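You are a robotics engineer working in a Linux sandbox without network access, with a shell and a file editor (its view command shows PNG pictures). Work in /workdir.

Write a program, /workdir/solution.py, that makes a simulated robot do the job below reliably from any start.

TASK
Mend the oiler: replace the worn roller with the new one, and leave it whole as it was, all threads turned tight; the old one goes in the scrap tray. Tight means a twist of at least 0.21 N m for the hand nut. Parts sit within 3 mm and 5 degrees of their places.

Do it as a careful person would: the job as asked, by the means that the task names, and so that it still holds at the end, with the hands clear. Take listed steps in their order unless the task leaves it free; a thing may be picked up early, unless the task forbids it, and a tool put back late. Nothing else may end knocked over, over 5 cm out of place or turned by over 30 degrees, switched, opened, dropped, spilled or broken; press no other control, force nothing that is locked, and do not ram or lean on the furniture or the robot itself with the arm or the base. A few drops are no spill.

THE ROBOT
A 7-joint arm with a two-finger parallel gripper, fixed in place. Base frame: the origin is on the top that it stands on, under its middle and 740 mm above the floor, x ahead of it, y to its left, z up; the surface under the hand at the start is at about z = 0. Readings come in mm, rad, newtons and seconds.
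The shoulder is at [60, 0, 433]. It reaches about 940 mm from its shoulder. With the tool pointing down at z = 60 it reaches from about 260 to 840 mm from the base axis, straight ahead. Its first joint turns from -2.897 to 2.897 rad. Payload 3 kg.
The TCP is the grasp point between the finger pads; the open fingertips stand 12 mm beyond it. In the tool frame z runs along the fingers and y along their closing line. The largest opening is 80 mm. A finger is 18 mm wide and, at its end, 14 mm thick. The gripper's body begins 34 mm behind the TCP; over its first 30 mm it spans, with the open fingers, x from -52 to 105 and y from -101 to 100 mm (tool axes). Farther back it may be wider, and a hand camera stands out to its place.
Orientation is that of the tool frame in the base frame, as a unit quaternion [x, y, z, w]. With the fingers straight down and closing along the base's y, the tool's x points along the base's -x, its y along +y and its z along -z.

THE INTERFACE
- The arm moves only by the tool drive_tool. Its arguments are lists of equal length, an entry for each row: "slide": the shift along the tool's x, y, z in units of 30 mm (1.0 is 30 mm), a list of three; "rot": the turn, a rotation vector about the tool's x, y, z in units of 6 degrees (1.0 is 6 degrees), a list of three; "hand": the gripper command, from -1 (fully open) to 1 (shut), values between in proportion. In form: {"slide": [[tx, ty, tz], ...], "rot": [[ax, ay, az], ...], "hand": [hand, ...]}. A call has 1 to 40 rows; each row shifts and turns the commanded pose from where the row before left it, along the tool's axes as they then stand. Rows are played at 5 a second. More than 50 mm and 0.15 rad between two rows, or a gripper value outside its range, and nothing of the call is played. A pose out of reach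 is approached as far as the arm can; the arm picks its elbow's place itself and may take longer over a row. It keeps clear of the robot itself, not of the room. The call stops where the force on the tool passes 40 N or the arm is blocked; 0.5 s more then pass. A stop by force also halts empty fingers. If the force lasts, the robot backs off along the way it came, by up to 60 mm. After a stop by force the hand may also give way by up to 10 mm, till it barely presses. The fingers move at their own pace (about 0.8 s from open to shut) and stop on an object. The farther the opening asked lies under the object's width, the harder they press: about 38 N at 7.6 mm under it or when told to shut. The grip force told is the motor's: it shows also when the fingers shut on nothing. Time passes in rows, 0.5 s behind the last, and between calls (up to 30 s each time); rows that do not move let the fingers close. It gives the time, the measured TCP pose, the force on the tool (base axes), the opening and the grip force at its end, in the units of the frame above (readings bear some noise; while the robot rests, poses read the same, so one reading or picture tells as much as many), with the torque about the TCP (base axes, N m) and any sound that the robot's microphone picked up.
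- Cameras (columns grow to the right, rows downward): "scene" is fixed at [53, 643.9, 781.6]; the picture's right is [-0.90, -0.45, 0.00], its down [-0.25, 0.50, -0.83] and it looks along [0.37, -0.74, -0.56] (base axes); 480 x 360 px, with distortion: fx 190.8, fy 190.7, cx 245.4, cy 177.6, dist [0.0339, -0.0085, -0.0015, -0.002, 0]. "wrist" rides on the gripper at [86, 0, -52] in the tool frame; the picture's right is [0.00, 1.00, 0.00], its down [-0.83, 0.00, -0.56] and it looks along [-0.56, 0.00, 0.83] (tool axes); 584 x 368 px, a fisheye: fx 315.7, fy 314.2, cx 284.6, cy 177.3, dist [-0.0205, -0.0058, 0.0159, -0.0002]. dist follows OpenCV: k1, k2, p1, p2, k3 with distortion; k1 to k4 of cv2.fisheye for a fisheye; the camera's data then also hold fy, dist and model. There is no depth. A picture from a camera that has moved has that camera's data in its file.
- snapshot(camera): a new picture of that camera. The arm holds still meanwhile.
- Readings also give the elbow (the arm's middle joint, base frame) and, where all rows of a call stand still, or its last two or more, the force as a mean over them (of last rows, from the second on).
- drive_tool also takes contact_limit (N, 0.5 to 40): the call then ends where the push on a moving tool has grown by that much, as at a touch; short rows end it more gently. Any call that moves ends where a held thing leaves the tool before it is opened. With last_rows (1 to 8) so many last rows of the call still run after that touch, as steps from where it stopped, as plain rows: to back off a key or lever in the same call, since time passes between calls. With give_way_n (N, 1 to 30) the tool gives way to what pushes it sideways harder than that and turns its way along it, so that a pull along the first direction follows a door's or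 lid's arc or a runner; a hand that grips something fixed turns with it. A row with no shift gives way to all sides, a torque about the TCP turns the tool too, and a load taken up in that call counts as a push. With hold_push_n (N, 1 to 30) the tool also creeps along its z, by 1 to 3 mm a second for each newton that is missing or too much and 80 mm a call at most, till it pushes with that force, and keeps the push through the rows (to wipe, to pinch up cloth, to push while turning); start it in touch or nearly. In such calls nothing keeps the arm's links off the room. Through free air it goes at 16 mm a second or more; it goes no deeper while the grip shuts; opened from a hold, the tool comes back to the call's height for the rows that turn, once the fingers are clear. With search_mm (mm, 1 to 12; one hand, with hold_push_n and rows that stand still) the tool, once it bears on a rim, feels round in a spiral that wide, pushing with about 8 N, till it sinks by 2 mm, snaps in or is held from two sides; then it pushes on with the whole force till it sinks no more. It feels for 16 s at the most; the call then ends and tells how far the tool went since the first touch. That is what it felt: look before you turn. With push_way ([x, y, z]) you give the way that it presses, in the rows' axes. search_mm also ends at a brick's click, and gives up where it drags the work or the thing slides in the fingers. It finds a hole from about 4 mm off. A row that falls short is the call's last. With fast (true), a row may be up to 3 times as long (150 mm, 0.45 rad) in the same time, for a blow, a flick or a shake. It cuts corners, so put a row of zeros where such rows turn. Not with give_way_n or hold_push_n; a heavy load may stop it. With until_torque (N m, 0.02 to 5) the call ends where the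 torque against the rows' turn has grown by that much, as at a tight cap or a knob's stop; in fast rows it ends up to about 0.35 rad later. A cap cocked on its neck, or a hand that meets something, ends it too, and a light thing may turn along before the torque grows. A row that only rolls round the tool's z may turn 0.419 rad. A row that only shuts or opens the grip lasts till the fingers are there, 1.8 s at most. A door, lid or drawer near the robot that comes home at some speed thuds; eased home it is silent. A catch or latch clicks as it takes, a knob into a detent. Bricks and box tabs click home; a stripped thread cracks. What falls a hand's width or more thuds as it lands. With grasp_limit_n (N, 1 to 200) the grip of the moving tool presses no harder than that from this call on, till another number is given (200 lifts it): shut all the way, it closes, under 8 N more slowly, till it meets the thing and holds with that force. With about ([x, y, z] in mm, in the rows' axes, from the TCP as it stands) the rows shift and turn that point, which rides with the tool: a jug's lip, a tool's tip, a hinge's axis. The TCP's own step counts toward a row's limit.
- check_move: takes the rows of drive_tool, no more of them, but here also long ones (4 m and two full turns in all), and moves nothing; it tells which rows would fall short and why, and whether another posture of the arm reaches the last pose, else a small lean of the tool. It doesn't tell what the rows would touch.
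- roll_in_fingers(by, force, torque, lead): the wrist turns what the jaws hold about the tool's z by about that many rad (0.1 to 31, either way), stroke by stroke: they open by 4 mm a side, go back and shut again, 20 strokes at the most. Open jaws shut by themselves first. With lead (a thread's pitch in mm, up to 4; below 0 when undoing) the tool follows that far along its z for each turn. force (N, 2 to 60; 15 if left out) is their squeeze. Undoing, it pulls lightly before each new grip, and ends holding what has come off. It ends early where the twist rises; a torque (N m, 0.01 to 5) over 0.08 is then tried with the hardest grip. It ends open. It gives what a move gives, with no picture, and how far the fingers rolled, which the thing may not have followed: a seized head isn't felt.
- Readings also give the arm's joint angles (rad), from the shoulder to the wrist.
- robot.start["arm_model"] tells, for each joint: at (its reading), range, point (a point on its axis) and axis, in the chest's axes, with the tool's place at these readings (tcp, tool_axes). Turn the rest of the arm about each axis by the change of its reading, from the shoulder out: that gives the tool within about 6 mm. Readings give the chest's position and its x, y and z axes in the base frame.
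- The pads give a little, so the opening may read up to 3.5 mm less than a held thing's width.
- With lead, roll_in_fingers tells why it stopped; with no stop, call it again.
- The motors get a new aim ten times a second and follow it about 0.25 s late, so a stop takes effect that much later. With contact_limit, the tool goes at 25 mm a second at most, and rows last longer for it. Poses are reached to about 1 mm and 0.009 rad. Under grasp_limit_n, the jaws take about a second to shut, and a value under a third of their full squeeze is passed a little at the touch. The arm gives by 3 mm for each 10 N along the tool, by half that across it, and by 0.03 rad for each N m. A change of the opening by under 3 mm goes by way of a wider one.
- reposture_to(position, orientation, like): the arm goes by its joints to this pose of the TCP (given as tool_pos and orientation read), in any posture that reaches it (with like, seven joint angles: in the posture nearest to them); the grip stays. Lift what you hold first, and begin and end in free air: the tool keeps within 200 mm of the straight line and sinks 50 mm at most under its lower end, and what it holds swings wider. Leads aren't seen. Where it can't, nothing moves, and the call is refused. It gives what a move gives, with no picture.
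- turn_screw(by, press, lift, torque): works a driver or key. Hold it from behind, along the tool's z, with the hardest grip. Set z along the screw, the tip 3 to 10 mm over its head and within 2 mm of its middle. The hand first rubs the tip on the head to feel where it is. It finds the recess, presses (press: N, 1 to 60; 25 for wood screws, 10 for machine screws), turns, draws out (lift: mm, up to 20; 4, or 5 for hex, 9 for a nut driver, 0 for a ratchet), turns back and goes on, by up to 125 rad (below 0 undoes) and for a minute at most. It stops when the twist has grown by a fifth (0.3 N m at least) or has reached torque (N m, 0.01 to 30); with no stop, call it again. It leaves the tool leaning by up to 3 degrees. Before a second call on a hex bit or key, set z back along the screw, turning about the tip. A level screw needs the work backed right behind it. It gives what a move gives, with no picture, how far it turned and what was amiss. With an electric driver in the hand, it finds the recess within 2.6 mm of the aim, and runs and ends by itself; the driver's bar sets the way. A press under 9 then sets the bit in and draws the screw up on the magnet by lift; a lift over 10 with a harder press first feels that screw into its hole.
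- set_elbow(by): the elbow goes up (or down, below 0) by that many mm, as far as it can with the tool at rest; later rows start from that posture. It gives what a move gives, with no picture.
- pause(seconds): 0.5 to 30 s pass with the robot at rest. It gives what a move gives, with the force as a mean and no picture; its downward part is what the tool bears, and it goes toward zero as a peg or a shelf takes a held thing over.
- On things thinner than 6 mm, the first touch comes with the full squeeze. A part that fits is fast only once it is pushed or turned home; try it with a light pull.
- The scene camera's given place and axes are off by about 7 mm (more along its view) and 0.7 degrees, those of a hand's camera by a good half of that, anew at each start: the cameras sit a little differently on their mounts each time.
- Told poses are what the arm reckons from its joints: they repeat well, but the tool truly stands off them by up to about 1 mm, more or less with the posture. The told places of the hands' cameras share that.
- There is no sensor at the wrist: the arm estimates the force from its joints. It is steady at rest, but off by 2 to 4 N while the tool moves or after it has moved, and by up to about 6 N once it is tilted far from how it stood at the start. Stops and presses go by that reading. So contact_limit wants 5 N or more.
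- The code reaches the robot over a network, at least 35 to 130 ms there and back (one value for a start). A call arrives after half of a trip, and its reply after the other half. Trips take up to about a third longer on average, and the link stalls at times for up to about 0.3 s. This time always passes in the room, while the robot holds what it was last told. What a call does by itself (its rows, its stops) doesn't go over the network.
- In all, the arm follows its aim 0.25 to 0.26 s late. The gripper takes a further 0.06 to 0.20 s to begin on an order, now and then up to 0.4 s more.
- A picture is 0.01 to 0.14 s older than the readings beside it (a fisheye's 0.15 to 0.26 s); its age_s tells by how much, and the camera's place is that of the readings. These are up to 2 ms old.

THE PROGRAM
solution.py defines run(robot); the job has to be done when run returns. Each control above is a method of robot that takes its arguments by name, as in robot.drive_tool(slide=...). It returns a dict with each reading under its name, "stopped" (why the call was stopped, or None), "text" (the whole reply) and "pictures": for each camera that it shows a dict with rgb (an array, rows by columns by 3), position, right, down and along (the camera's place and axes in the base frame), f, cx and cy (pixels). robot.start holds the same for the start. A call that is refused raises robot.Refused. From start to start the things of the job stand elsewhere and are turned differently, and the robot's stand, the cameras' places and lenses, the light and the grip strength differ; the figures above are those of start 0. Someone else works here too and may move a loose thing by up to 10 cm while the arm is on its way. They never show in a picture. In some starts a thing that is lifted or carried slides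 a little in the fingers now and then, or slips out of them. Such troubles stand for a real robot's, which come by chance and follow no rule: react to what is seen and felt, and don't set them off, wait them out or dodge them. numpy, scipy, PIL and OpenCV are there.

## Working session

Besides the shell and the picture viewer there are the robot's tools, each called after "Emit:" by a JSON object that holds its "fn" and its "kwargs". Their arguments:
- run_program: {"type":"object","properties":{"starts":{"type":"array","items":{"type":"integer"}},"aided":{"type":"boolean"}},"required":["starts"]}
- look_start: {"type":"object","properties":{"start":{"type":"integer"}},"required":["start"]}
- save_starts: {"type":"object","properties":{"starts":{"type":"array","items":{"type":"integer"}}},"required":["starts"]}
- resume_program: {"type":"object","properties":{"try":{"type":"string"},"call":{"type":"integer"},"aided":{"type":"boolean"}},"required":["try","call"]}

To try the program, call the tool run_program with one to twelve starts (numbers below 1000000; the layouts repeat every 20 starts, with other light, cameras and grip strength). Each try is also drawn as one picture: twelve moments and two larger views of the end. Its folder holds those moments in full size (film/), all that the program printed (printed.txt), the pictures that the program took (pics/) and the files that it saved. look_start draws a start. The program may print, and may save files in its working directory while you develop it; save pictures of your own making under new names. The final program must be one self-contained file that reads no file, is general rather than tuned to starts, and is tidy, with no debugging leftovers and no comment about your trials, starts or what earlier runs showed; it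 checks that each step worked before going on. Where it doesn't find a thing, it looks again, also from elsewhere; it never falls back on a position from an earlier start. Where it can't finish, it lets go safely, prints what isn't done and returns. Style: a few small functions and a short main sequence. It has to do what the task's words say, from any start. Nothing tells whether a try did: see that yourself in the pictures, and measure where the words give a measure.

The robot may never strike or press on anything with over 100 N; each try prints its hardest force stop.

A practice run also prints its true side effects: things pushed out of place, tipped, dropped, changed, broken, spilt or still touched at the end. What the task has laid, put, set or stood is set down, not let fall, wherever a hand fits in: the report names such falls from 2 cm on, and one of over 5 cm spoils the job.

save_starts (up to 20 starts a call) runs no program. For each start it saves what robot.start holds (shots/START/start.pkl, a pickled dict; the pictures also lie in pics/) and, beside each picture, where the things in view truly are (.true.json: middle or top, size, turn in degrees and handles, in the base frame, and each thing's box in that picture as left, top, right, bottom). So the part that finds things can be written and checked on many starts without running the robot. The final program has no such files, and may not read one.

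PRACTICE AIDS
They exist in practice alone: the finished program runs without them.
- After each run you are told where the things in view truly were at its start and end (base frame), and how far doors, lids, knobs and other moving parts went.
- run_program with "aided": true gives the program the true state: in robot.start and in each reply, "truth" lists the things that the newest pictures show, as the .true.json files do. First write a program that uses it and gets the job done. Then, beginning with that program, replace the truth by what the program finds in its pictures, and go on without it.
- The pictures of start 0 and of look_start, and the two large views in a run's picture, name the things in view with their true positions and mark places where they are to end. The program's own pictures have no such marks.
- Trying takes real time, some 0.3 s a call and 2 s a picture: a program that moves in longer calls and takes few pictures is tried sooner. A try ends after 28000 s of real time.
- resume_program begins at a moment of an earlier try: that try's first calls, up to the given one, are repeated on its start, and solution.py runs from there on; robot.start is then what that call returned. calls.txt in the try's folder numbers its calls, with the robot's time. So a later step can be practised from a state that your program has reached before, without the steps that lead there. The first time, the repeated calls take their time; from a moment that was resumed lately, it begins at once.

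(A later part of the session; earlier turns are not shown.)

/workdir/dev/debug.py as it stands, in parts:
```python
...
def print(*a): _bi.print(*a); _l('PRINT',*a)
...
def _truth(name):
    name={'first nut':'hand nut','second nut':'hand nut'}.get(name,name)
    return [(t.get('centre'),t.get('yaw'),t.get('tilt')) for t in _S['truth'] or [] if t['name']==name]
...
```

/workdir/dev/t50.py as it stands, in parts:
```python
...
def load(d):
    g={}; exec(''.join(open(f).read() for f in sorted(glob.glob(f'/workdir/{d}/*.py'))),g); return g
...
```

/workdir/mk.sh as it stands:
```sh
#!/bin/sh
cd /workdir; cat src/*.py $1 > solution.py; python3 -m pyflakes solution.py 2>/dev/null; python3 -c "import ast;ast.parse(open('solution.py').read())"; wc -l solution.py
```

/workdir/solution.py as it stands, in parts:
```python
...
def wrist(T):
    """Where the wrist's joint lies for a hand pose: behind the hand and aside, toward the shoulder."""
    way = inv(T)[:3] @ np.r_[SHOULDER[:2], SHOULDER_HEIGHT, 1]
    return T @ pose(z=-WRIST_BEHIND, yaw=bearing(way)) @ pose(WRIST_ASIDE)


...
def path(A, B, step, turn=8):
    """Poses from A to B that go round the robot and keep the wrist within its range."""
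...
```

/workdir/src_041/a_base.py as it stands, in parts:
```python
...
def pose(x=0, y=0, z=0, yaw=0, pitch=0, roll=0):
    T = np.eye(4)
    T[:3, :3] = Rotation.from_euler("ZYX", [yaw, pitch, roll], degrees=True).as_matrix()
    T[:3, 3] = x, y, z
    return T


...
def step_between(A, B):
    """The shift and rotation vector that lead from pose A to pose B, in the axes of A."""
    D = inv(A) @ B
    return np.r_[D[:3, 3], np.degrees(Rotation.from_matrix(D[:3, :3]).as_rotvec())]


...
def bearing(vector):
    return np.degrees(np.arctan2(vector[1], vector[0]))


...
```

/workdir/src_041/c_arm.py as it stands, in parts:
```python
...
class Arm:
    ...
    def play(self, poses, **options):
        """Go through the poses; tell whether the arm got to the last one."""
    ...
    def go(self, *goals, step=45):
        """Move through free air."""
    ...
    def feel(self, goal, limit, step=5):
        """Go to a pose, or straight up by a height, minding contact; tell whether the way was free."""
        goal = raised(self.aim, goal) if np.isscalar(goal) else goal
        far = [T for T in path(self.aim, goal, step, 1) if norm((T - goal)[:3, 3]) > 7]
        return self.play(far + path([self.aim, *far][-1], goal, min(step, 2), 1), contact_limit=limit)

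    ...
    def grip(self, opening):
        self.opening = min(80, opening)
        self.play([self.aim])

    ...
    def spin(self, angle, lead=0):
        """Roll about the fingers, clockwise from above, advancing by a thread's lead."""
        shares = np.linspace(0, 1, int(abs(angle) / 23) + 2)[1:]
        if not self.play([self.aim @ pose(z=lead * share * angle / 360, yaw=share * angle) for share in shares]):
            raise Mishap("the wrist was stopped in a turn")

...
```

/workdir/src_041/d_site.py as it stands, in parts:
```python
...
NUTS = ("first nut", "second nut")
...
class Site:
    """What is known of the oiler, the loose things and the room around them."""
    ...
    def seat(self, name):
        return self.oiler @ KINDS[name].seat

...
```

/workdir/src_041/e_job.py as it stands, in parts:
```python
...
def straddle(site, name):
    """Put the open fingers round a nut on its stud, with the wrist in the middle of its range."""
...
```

View /workdir/runs/041_start219/film.png

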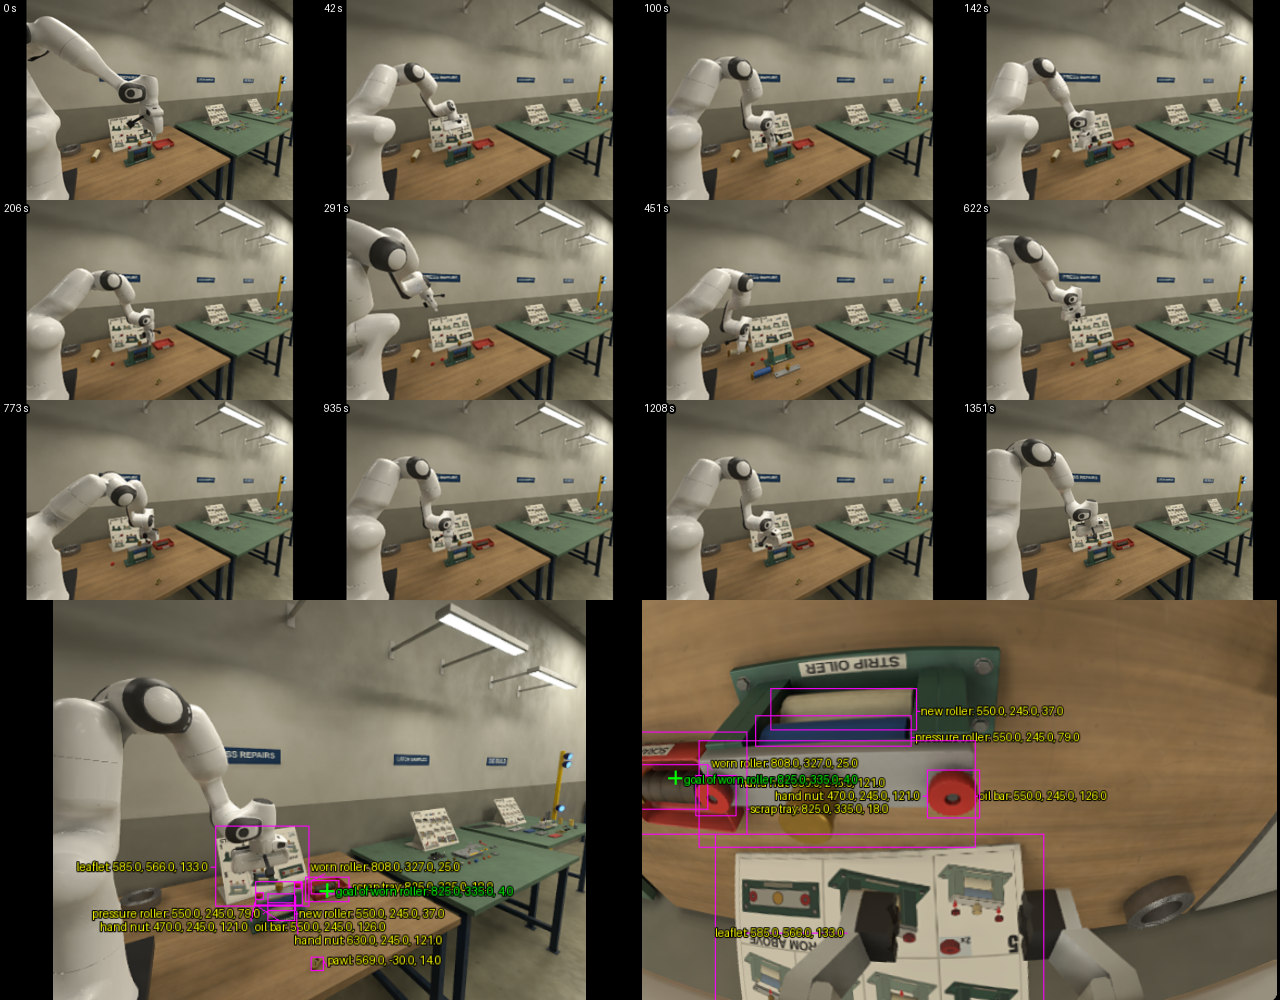

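View /workdir/runs/041_start220/film.png

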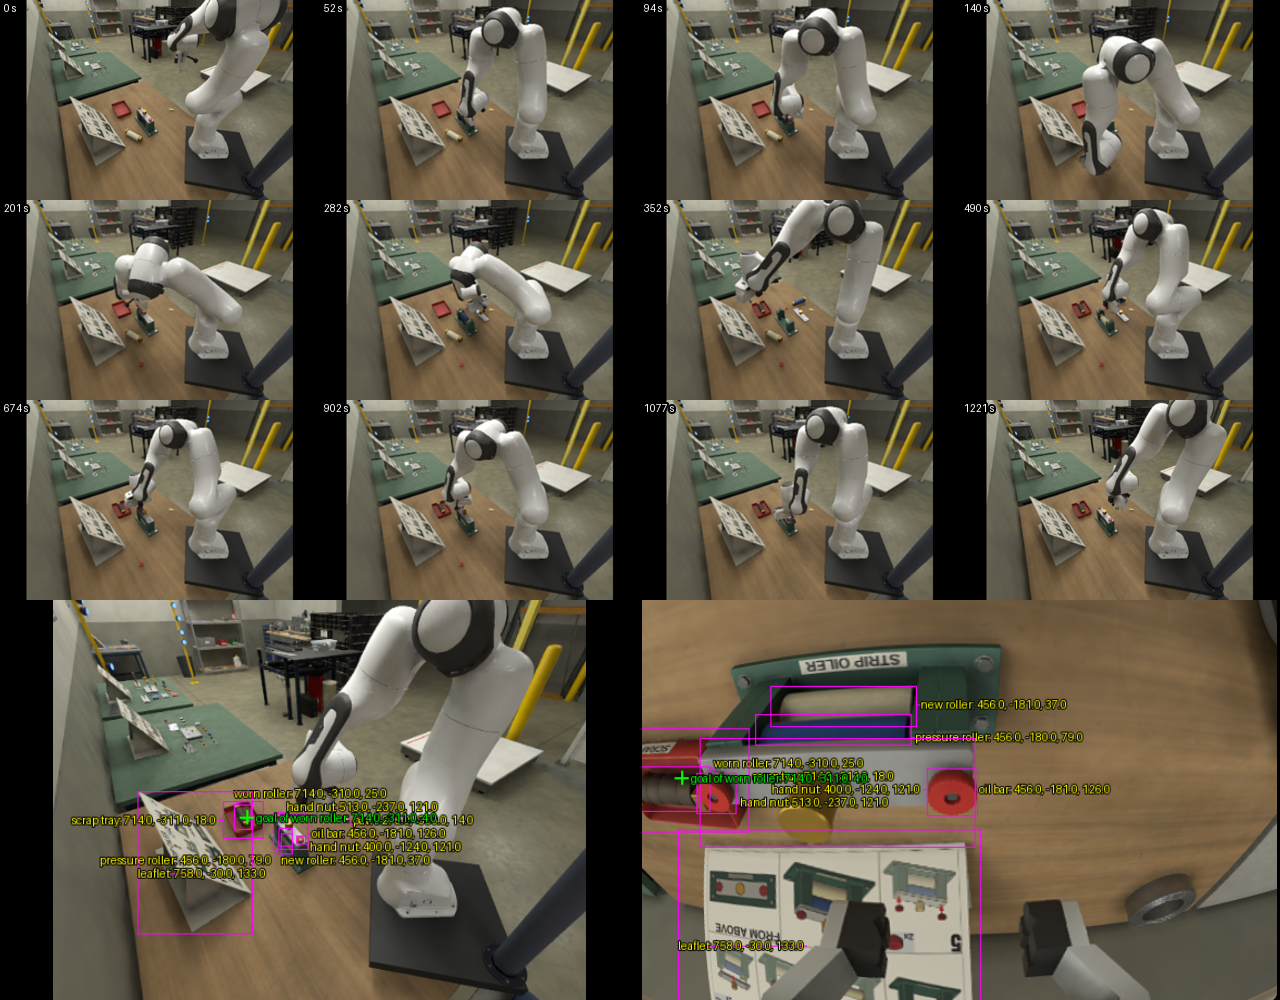

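```bash
cd /workdir && cat > dev/exp_verify.py <<'EOF'

def _run(robot):
    site=Site(robot); arm=site.arm; arm.opening=arm.gap; site.relief[:]=0
    arm.robot.snapshot(camera='wrist')
    nuts=[np.array(t[0][:2]) for t in _truth('first nut')]; mid=(nuts[0]+nuts[1])/2
    site.oiler=pose(*mid,0,bearing(nuts[1]-nuts[0])); robot.start['arm_model']={'range':[[-9,9]]*7}
    def yaw(name):
        arm.robot.snapshot(camera='wrist'); s=site.seat(name)[:2,3]
        return [t[1] for t in _truth(name) if norm(t[0][:2]-s)<10]
    def tz():
        arm.play([arm.aim]*4); return arm.reply['torque'][2]
    for name in NUTS:
        straddle(site,name); y0=yaw(name); arm.grip(0); t0=tz(); out=[]
        for _ in range(6):
            arm.spin(4); out.append((round(tz()-t0,2),yaw(name)))
        arm.grip(40); t2=tz(); arm.feel(30,15)
        _bi.print(name,'yaw before',y0,'(twist, yaw) while the hand turns on:',out,'let go',round(t2-t0,2),'yaw after',yaw(name))
EOF
./mk.sh "dev/debug.py dev/exp_verify.py"; grep -h "roll_ " runs/036_*/log.txt runs/031_*/log.txt | sed 's/.*gap [0-9.]* [0-9.]* //; s/q37.*//' | sed 's/[0-9][0-9.]*/N/g' | sort | uniq -c
```

```text
1461 solution.py
     17   
      2 the force on the tool passed its limit at N N (the readings are from after the stop); the  
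     45 the twist at the wrist rose to the torque asked for  
```

Emit:
{"fn": "resume_program", "kwargs": {"try": "041_start219", "call": 640, "aided": true}}

```text
start 219: the program ran to its end; ended at 1407 s after 59 calls; force stops 1, the hardest at 40 N; side effects: none; picture: runs/042_start219/film.png
truly, at the start (base frame, mm): new roller middle [251.0, 456.0, 21.0], turned 70.0 degrees; pressure roller middle [550.0, 245.0, 79.0], turned 0.0 degrees; oil bar middle [550.0, 245.0, 126.0], turned 0.0 degrees; hand nut middle [470.0, 245.0, 122.0], turned 0.0 degrees; hand nut middle [630.0, 245.0, 122.0], turned 0.0 degrees; worn roller middle [550.0, 245.0, 37.0], turned 0.0 degrees; scrap tray top [825.0, 335.0, 4.0], turned -3.0 degrees; pawl middle [569.0, -30.0, 14.0], turned 1.0 degrees
truly, at the end (base frame, mm): new roller middle [550.0, 245.0, 37.0], turned 0.0 degrees; pressure roller middle [550.0, 245.0, 79.0], turned 0.0 degrees; oil bar middle [550.0, 245.0, 126.0], turned 0.0 degrees; hand nut middle [470.0, 245.0, 121.0], turned 7.0 degrees; hand nut middle [630.0, 245.0, 121.0], turned 149.0 degrees; worn roller middle [808.0, 327.0, 25.0], turned 177.0 degrees; scrap tray top [825.0, 335.0, 4.0], turned -3.0 degrees; scrap tray middle [825.0, 335.0, 18.0], turned -3.0 degrees; pawl middle [569.0, -30.0, 14.0], turned 1.0 degrees; leaflet middle [585.0, 566.0, 133.0], turned 5.0 degrees
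first nut yaw before [7.0] (twist, yaw) while the hand turns on: [(0.34, [7.0]), (-0.02, [7.0]), (0.03, [7.0]), (-0.17, [7.0]), (-0.39, [7.0]), (-0.04, [7.0])] let go -0.1 yaw after [7.0]
second nut yaw before [150.0] (twist, yaw) while the hand turns on: [(0.22, [149.0]), (0.04, [149.0]), (-0.15, [149.0]), (-0.07, [149.0]), (-0.11, [149.0]), (-0.07, [149.0])] let go 0.13 yaw after [149.0]
END real 1321 cpu 5
```

Emit:
{"fn": "resume_program", "kwargs": {"try": "041_start220", "call": 567, "aided": true}}

```text
start 220: the program ran to its end; ended at 1282 s after 59 calls; force stops 0; side effects: none; picture: runs/043_start220/film.png
truly, at the start (base frame, mm): new roller middle [508.0, -51.0, 21.0], turned 158.0 degrees; pressure roller middle [456.0, -180.0, 79.0], turned -45.0 degrees; oil bar middle [456.0, -180.0, 126.0], turned -45.0 degrees; hand nut middle [400.0, -124.0, 122.0], turned -45.0 degrees; hand nut middle [513.0, -237.0, 122.0], turned -45.0 degrees; worn roller middle [456.0, -180.0, 37.0], turned -45.0 degrees; scrap tray top [714.0, -311.0, 4.0], turned -48.0 degrees; pawl middle [275.0, -389.0, 14.0], turned -44.0 degrees
truly, at the end (base frame, mm): new roller middle [456.0, -181.0, 37.0], turned 135.0 degrees; pressure roller middle [456.0, -180.0, 79.0], turned -45.0 degrees; oil bar middle [456.0, -181.0, 126.0], turned -45.0 degrees; hand nut middle [400.0, -124.0, 121.0], turned 145.0 degrees; hand nut middle [513.0, -237.0, 121.0], turned 19.0 degrees; worn roller middle [714.0, -310.0, 25.0], turned 132.0 degrees; scrap tray top [714.0, -311.0, 4.0], turned -48.0 degrees; scrap tray middle [714.0, -311.0, 18.0], turned -48.0 degrees; leaflet middle [758.0, -30.0, 133.0], turned -40.0 degrees; pawl middle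 [275.0, -389.0, 14.0], turned -44.0 degrees
first nut yaw before [146.0] (twist, yaw) while the hand turns on: [(-0.2, [146.0]), (-0.16, [146.0]), (-0.24, [146.0]), (0.0, [145.0]), (0.09, [145.0]), (0.24, [145.0])] let go -0.01 yaw after [145.0]
second nut yaw before [20.0] (twist, yaw) while the hand turns on: [(-0.09, [20.0]), (-0.14, [21.0]), (-0.01, [21.0]), (0.21, [20.0]), (0.13, [20.0]), (0.03, [19.0])] let go -0.02 yaw after [19.0]
END real 1166 cpu 4
```

```bash
cd /workdir && python3 - <<'EOF'
import glob,re,numpy as np
rows=[]
for f in glob.glob('runs/0[23]*/log.txt'):
    for l in open(f):
        if 'VERIFY' in l:
            m=re.findall(r'-?\d+\.?\d*',l)
            if len(m)==7: rows.append(list(map(float,m)))
r=np.array(rows); print(len(r))
d=(r[:,3]-r[:,1]+180)%360-180
print('nut turned',np.unique(d,return_counts=True)); print('z',np.unique(r[:,0],return_counts=True))
for n,x in (('gripped-before',r[:,5]-r[:,4]),('gripped-letgo',r[:,5]-r[:,6])): print(n,x.mean().round(3),x.std().round(3),np.percentile(x,[5,25,50,75,95]))
EOF
grep -h "roll_ " runs/036_start15[2-5]/log.txt | cut -c1-330 | head -5; ls dev/exp_nut.py && cat dev/exp_nut.py | head -50
```

```text
106
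nut turned (array([-15., -12., -11., -10.,  -9.,  -8.,  -7.,  -5.,  -4.,  -3.,  -2.,
        -1.,   0.]), array([ 2,  1,  3,  1,  3,  1,  2,  3,  1,  2, 11, 61, 15]))
z (array([121.]), array([106]))
gripped-before 0.049 0.223 [-0.3075 -0.1175  0.05    0.2     0.4375]
gripped-letgo 0.082 0.189 [-0.1975 -0.05    0.09    0.22    0.3775]
 718.7 #380 roll_ n0 8 25 1.25 0.38 [590.2, 301.1, 130.1] F [-0.6, -0.8, 0.7] Tz 0.23 gap 42.5 0.1 the twist at the wrist rose to the torque asked for  q37 0.499 0.864 [ 0.   0.8  0.5  1.9 -0.6  0.6  0.9] ['fingers rolled: 1.937']
 908.9 #462 roll_ n0 8 25 1.25 0.38 [477.1, 187.6, 129.5] F [0.0, -0.3, -0.3] Tz 0.15 gap 42.8 0.0 the twist at the wrist rose to the torque asked for  q37 0.846 -1.948 [-0.6  0.7  0.8  2.4 -1.1  0.5 -1.9] ['fingers rolled: 4.067']
 760.3 #408 roll_ n0 8 25 1.25 0.38 [618.6, -272.4, 129.2] F [0.8, 1.4, -1.0] Tz 0.03 gap 42.6 0.0 the twist at the wrist rose to the torque asked for  q37 0.267 -0.962 [-0.7  0.7  0.3  1.9 -0.3  0.6 -1. ] ['fingers rolled: 3.63']
1134.8 #589 roll_ n0 8 25 1.25 0.38 [505.7, -159.4, 130.4] F [0.1, 2.0, -1.9] Tz -0.01 gap 42.0 0.0   q37 0.377 -1.796 [-0.8  0.5  0.4  2.4 -0.6  0.3 -1.8] ['fingers rolled: 7.994']
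1193.3 #606 roll_ n0 8 25 1.25 0.38 [505.8, -159.7, 131.4] F [0.2, 2.2, -1.9] Tz -0.03 gap 42.0 0.1   q37 -0.19 0.689 [-0.1  0.4 -0.2  2.4  0.3  0.3  0.7] ['fingers rolled: 7.994']
dev/exp_nut.py


def _run(robot):
    arm=Arm(robot); arm.opening=39
    def show(tag): _bi.print(tag,arm.reply['tool_pos'],arm.reply['wrist_force'],arm.reply['torque'],arm.gap,arm.reply['stopped'])
    start=arm.aim
    for squeeze in (20,4,20):
        arm.grip(27.1-squeeze); show('grip')
        ok=arm.feel(4,8,step=1); show(f'lift {ok}')
        arm.go(start); show('back')
        arm.grip(39)
    arm.grip(23); 
    try: arm.spin(-100,0)
    except Mishap as e: _bi.print(arm.reply['text'])
    show('spin light')
    arm.grip(7); 
    try: arm.spin(-100,0)
    except Mishap as e: _bi.print(arm.reply['text'])
    show('spin hard')
    ok=arm.feel(4,8,step=1); show(f'lift {ok}')
```

```bash
cd /workdir && cat > dev/exp_verify.py <<'EOF'

def _run(robot):
    site=Site(robot); arm=site.arm; arm.opening=arm.gap; site.relief[:]=0
    arm.robot.snapshot(camera='wrist')
    nuts=[np.array(t[0][:2]) for t in _truth('first nut')]; mid=(nuts[0]+nuts[1])/2
    site.oiler=pose(*mid,0,bearing(nuts[1]-nuts[0])); robot.start['arm_model']={'range':[[-9,9]]*7}
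    def yaw(name):
        arm.robot.snapshot(camera='wrist'); s=site.seat(name)[:2,3]
        return [t[1] for t in _truth(name) if norm(t[0][:2]-s)<10][0]
    for name in NUTS:
        straddle(site,name); home=arm.aim; _bi.print(name,'yaw',yaw(name))
        for gripped in (0,1):
            out=[]
            for thr in (0.1,0.15,0.21,0.3,0.4,0.5,0.6,0.8):
                arm.grip(39); arm.go(home@pose(yaw=-10)); arm.go(home)
                if gripped: arm.grip(0)
                done=arm.play([arm.aim@pose(yaw=4*k) for k in range(1,11)],until_torque=thr)
                out.append(f"{thr}:{'-' if done else round(step_between(home,arm.tool)[5])}")
            _bi.print('  gripped' if gripped else '  open   ',*out,'force',arm.reply['finger_force'],'yaw',yaw(name))
        arm.grip(40); arm.feel(30,15)
EOF
./mk.sh "dev/debug.py dev/exp_verify.py"
```

```text
1464 solution.py
```

Emit:
{"fn": "resume_program", "kwargs": {"try": "041_start220", "call": 567, "aided": true}}

```text
start 220: the program ran to its end; ended at 1465 s after 163 calls; force stops 0; side effects: none; picture: runs/044_start220/film.png
truly, at the start (base frame, mm): new roller middle [508.0, -51.0, 21.0], turned 158.0 degrees; pressure roller middle [456.0, -180.0, 79.0], turned -45.0 degrees; oil bar middle [456.0, -180.0, 126.0], turned -45.0 degrees; hand nut middle [400.0, -124.0, 122.0], turned -45.0 degrees; hand nut middle [513.0, -237.0, 122.0], turned -45.0 degrees; worn roller middle [456.0, -180.0, 37.0], turned -45.0 degrees; scrap tray top [714.0, -311.0, 4.0], turned -48.0 degrees; pawl middle [275.0, -389.0, 14.0], turned -44.0 degrees
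truly, at the end (base frame, mm): new roller middle [456.0, -181.0, 37.0], turned 135.0 degrees; pressure roller middle [456.0, -180.0, 79.0], turned -45.0 degrees; oil bar middle [456.0, -181.0, 126.0], turned -45.0 degrees; hand nut middle [400.0, -124.0, 121.0], turned 145.0 degrees; hand nut middle [513.0, -237.0, 121.0], turned 20.0 degrees; worn roller middle [714.0, -310.0, 25.0], turned 132.0 degrees; scrap tray top [714.0, -311.0, 4.0], turned -48.0 degrees; scrap tray middle [714.0, -311.0, 18.0], turned -48.0 degrees; leaflet middle [758.0, -30.0, 133.0], turned -40.0 degrees; pawl middle [275.0, -389.0, 14.0], turned -44.0 degrees
first nut yaw 146.0
  open    0.1:- 0.15:- 0.21:- 0.3:- 0.4:- 0.5:- 0.6:- 0.8:- force 0.1 yaw 146.0
  gripped 0.1:0 0.15:0 0.21:1 0.3:2 0.4:15 0.5:16 0.6:19 0.8:- force 47.2 yaw 145.0
second nut yaw 20.0
  open    0.1:- 0.15:- 0.21:- 0.3:- 0.4:- 0.5:- 0.6:- 0.8:- force 0.0 yaw 20.0
  gripped 0.1:4 0.15:8 0.21:8 0.3:12 0.4:10 0.5:- 0.6:15 0.8:- force 46.9 yaw 20.0
END real 200 cpu 2
```

Emit:
{"fn": "resume_program", "kwargs": {"try": "041_start219", "call": 640, "aided": true}}

```text
start 219: the program ran to its end; ended at 1573 s after 163 calls; force stops 0; side effects: none; picture: runs/045_start219/film.png
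truly, at the start (base frame, mm): new roller middle [251.0, 456.0, 21.0], turned 70.0 degrees; pressure roller middle [550.0, 245.0, 79.0], turned 0.0 degrees; oil bar middle [550.0, 245.0, 126.0], turned 0.0 degrees; hand nut middle [470.0, 245.0, 122.0], turned 0.0 degrees; hand nut middle [630.0, 245.0, 122.0], turned 0.0 degrees; worn roller middle [550.0, 245.0, 37.0], turned 0.0 degrees; scrap tray top [825.0, 335.0, 4.0], turned -3.0 degrees; pawl middle [569.0, -30.0, 14.0], turned 1.0 degrees
truly, at the end (base frame, mm): new roller middle [550.0, 245.0, 37.0], turned 0.0 degrees; pressure roller middle [550.0, 245.0, 79.0], turned 0.0 degrees; oil bar middle [550.0, 245.0, 126.0], turned 0.0 degrees; hand nut middle [470.0, 245.0, 121.0], turned 5.0 degrees; hand nut middle [630.0, 245.0, 121.0], turned 148.0 degrees; worn roller middle [808.0, 327.0, 25.0], turned 177.0 degrees; scrap tray top [825.0, 335.0, 4.0], turned -3.0 degrees; scrap tray middle [825.0, 335.0, 18.0], turned -3.0 degrees; pawl middle [569.0, -30.0, 14.0], turned 1.0 degrees; leaflet middle [585.0, 566.0, 133.0], turned 5.0 degrees
first nut yaw 7.0
  open    0.1:3 0.15:- 0.21:- 0.3:- 0.4:- 0.5:- 0.6:- 0.8:- force 0.1 yaw 7.0
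  gripped 0.1:0 0.15:1 0.21:0 0.3:0 0.4:1 0.5:- 0.6:2 0.8:- force 46.7 yaw 5.0
second nut yaw 150.0
  open    0.1:- 0.15:- 0.21:- 0.3:- 0.4:- 0.5:- 0.6:- 0.8:- force 0.0 yaw 150.0
  gripped 0.1:0 0.15:0 0.21:0 0.3:0 0.4:1 0.5:1 0.6:3 0.8:- force 47.0 yaw 148.0
END real 224 cpu 2
```

```bash
cd /workdir && cp solution_041.bak solution.py && cmp solution.py runs/041_start212/solution.py && echo restored; ls runs/041_start212/pics | head -4; python3 - <<'EOF'
import glob,json,os
for s in (212,217,219,222,223):
    print(s,' '.join(f"{os.path.basename(f)[:3]}:{json.load(open(f))['position'][2]:.0f}" for f in sorted(glob.glob(f'runs/041_start{s}/pics/*wrist.json'))[8:]))
EOF
```

```text
restored
000_scene.json
000_scene.png
000_wrist.json
000_wrist.png
212 027:292 030:302 093:212 098:113 160:212 164:114 178:254 182:165 196:200 200:137 214:221 217:160 226:180 231:155 235:155 245:258 249:200 256:182 262:157 265:228 273:204 282:174 287:162 292:136 295:207 303:182 309:216 314:191 320:166 327:409 331:246 334:357 338:278 343:157 348:132 351:225 355:202 362:274 367:138 372:114 375:210 379:191 448:262 453:137 458:113 462:210 466:192 552:261
217 025:300 029:292 032:302 094:212 099:112 161:212 165:112 179:252 183:165 197:199 201:137 215:220 218:161 226:383 229:327 232:328 235:328 241:383 244:383 247:384 250:236 254:196 258:180 263:155 271:153 278:256 282:197 289:183 295:157 298:229 305:203 312:170 317:160 323:135 326:206 333:182 340:213 345:190 350:165 358:271 361:406 364:242 368:355 371:277 378:190 383:165 386:260 391:239 397:272 402:137 407:112 411:211 415:191 483:258 488:138 493:113 497:212 501:192 591:258
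219 016:496 021:466 025:465 028:466 032:466 035:310 039:300 042:292 046:302 109:211 118:255 122:123 178:209 187:254 190:145 202:252 206:165 219:198 223:135 237:219 241:156 248:254 252:194 259:180 265:156 268:160 277:165 282:140 287:141 294:255 297:195 302:182 308:157 311:229 319:202 325:170 330:161 336:136 339:208 346:182 353:212 358:190 363:164 366:261 370:238 377:270 380:319 383:320 386:319 389:320 392:319 397:319 400:373 404:254 407:145 412:97 417:72 421:168 425:149 428:169 433:151 436:170 440:153 443:172 449:156 452:174 456:157 524:258 529:138 534:112 537:210 541:190 699:258
222 026:292 030:301 093:212 098:114 160:212 165:116 178:253 182:165 196:195 201:210 210:198 214:136 228:196 233:239 242:176 248:168 256:219 260:159 268:162 274:137 279:136 287:254 290:194 295:182 301:156 305:228 313:203 319:167 324:161 330:136 333:206 340:180 347:210 352:190 357:165 360:261 364:238 371:268 376:139 381:113 384:209 389:190 457:256 462:139 468:113 471:209 475:190 543:255
223 025:300 028:292 032:302 095:210 100:112 157:211 162:113 175:252 180:165 194:198 198:135 211:219 216:155 223:252 227:390 230:193 235:181 243:252 246:390 250:195 261:166 267:140 270:145 280:181 285:156 288:228 296:202 302:170 308:160 313:136 316:207 323:182 330:211 335:190 340:164 344:262 348:238 354:269 359:138 365:113 368:210 372:191 441:257 446:136 451:112 454:209 458:191 527:256
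```

```bash
cd /workdir && python3 - <<'EOF'
import cv2,numpy as np
sel=[(212,327),(212,331),(217,226),(217,250),(217,361),(217,364),(219,118),(219,187),(219,380),(219,407),(222,210),(223,227)]
t=[]
for s,n in sel:
    im=cv2.resize(cv2.imread(f'runs/041_start{s}/pics/{n:03d}_wrist.png'),None,fx=0.62,fy=0.62,interpolation=cv2.INTER_AREA)
    cv2.putText(im,f'{s}:{n}',(4,16),0,0.55,(0,255,255),2); t.append(im)
cv2.imwrite('pics/a.png',np.vstack([np.hstack(t[k:k+4]) for k in (0,4,8)]))
EOF
```

```text
(no output)
```

View /workdir/pics/a.png

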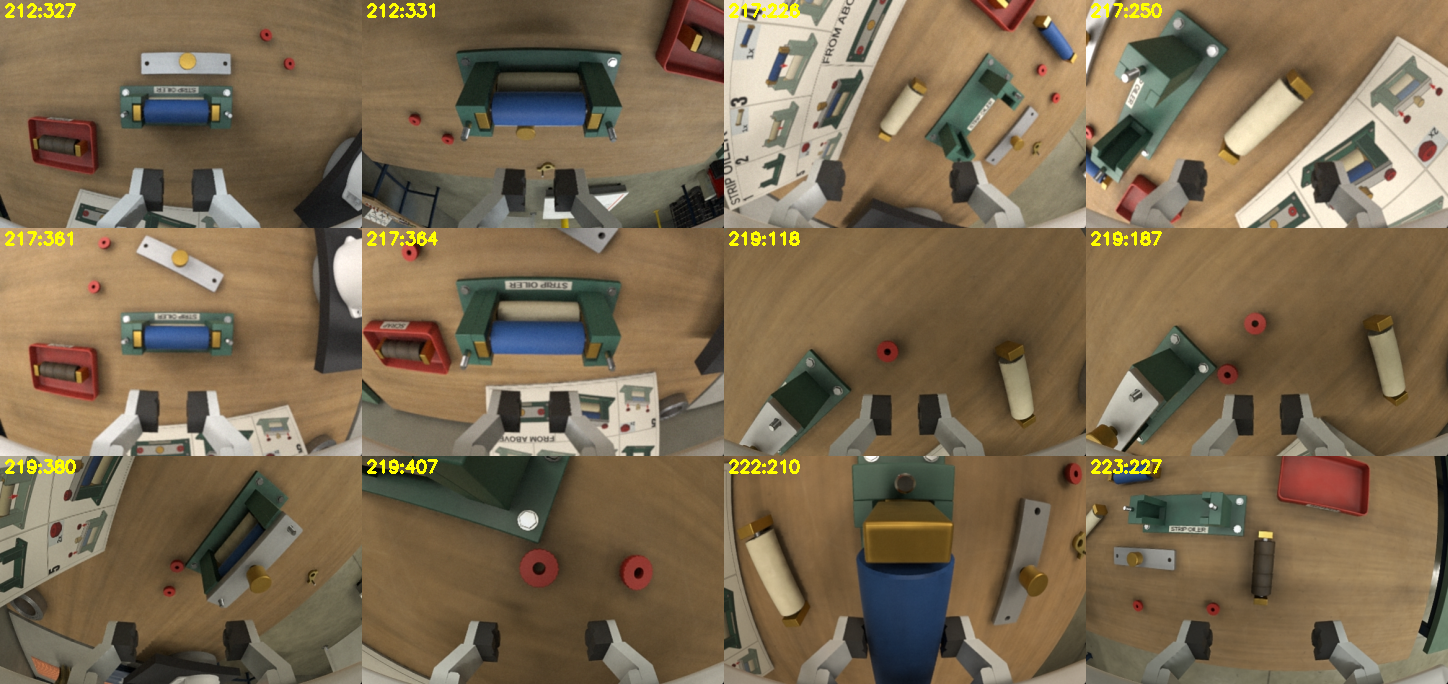

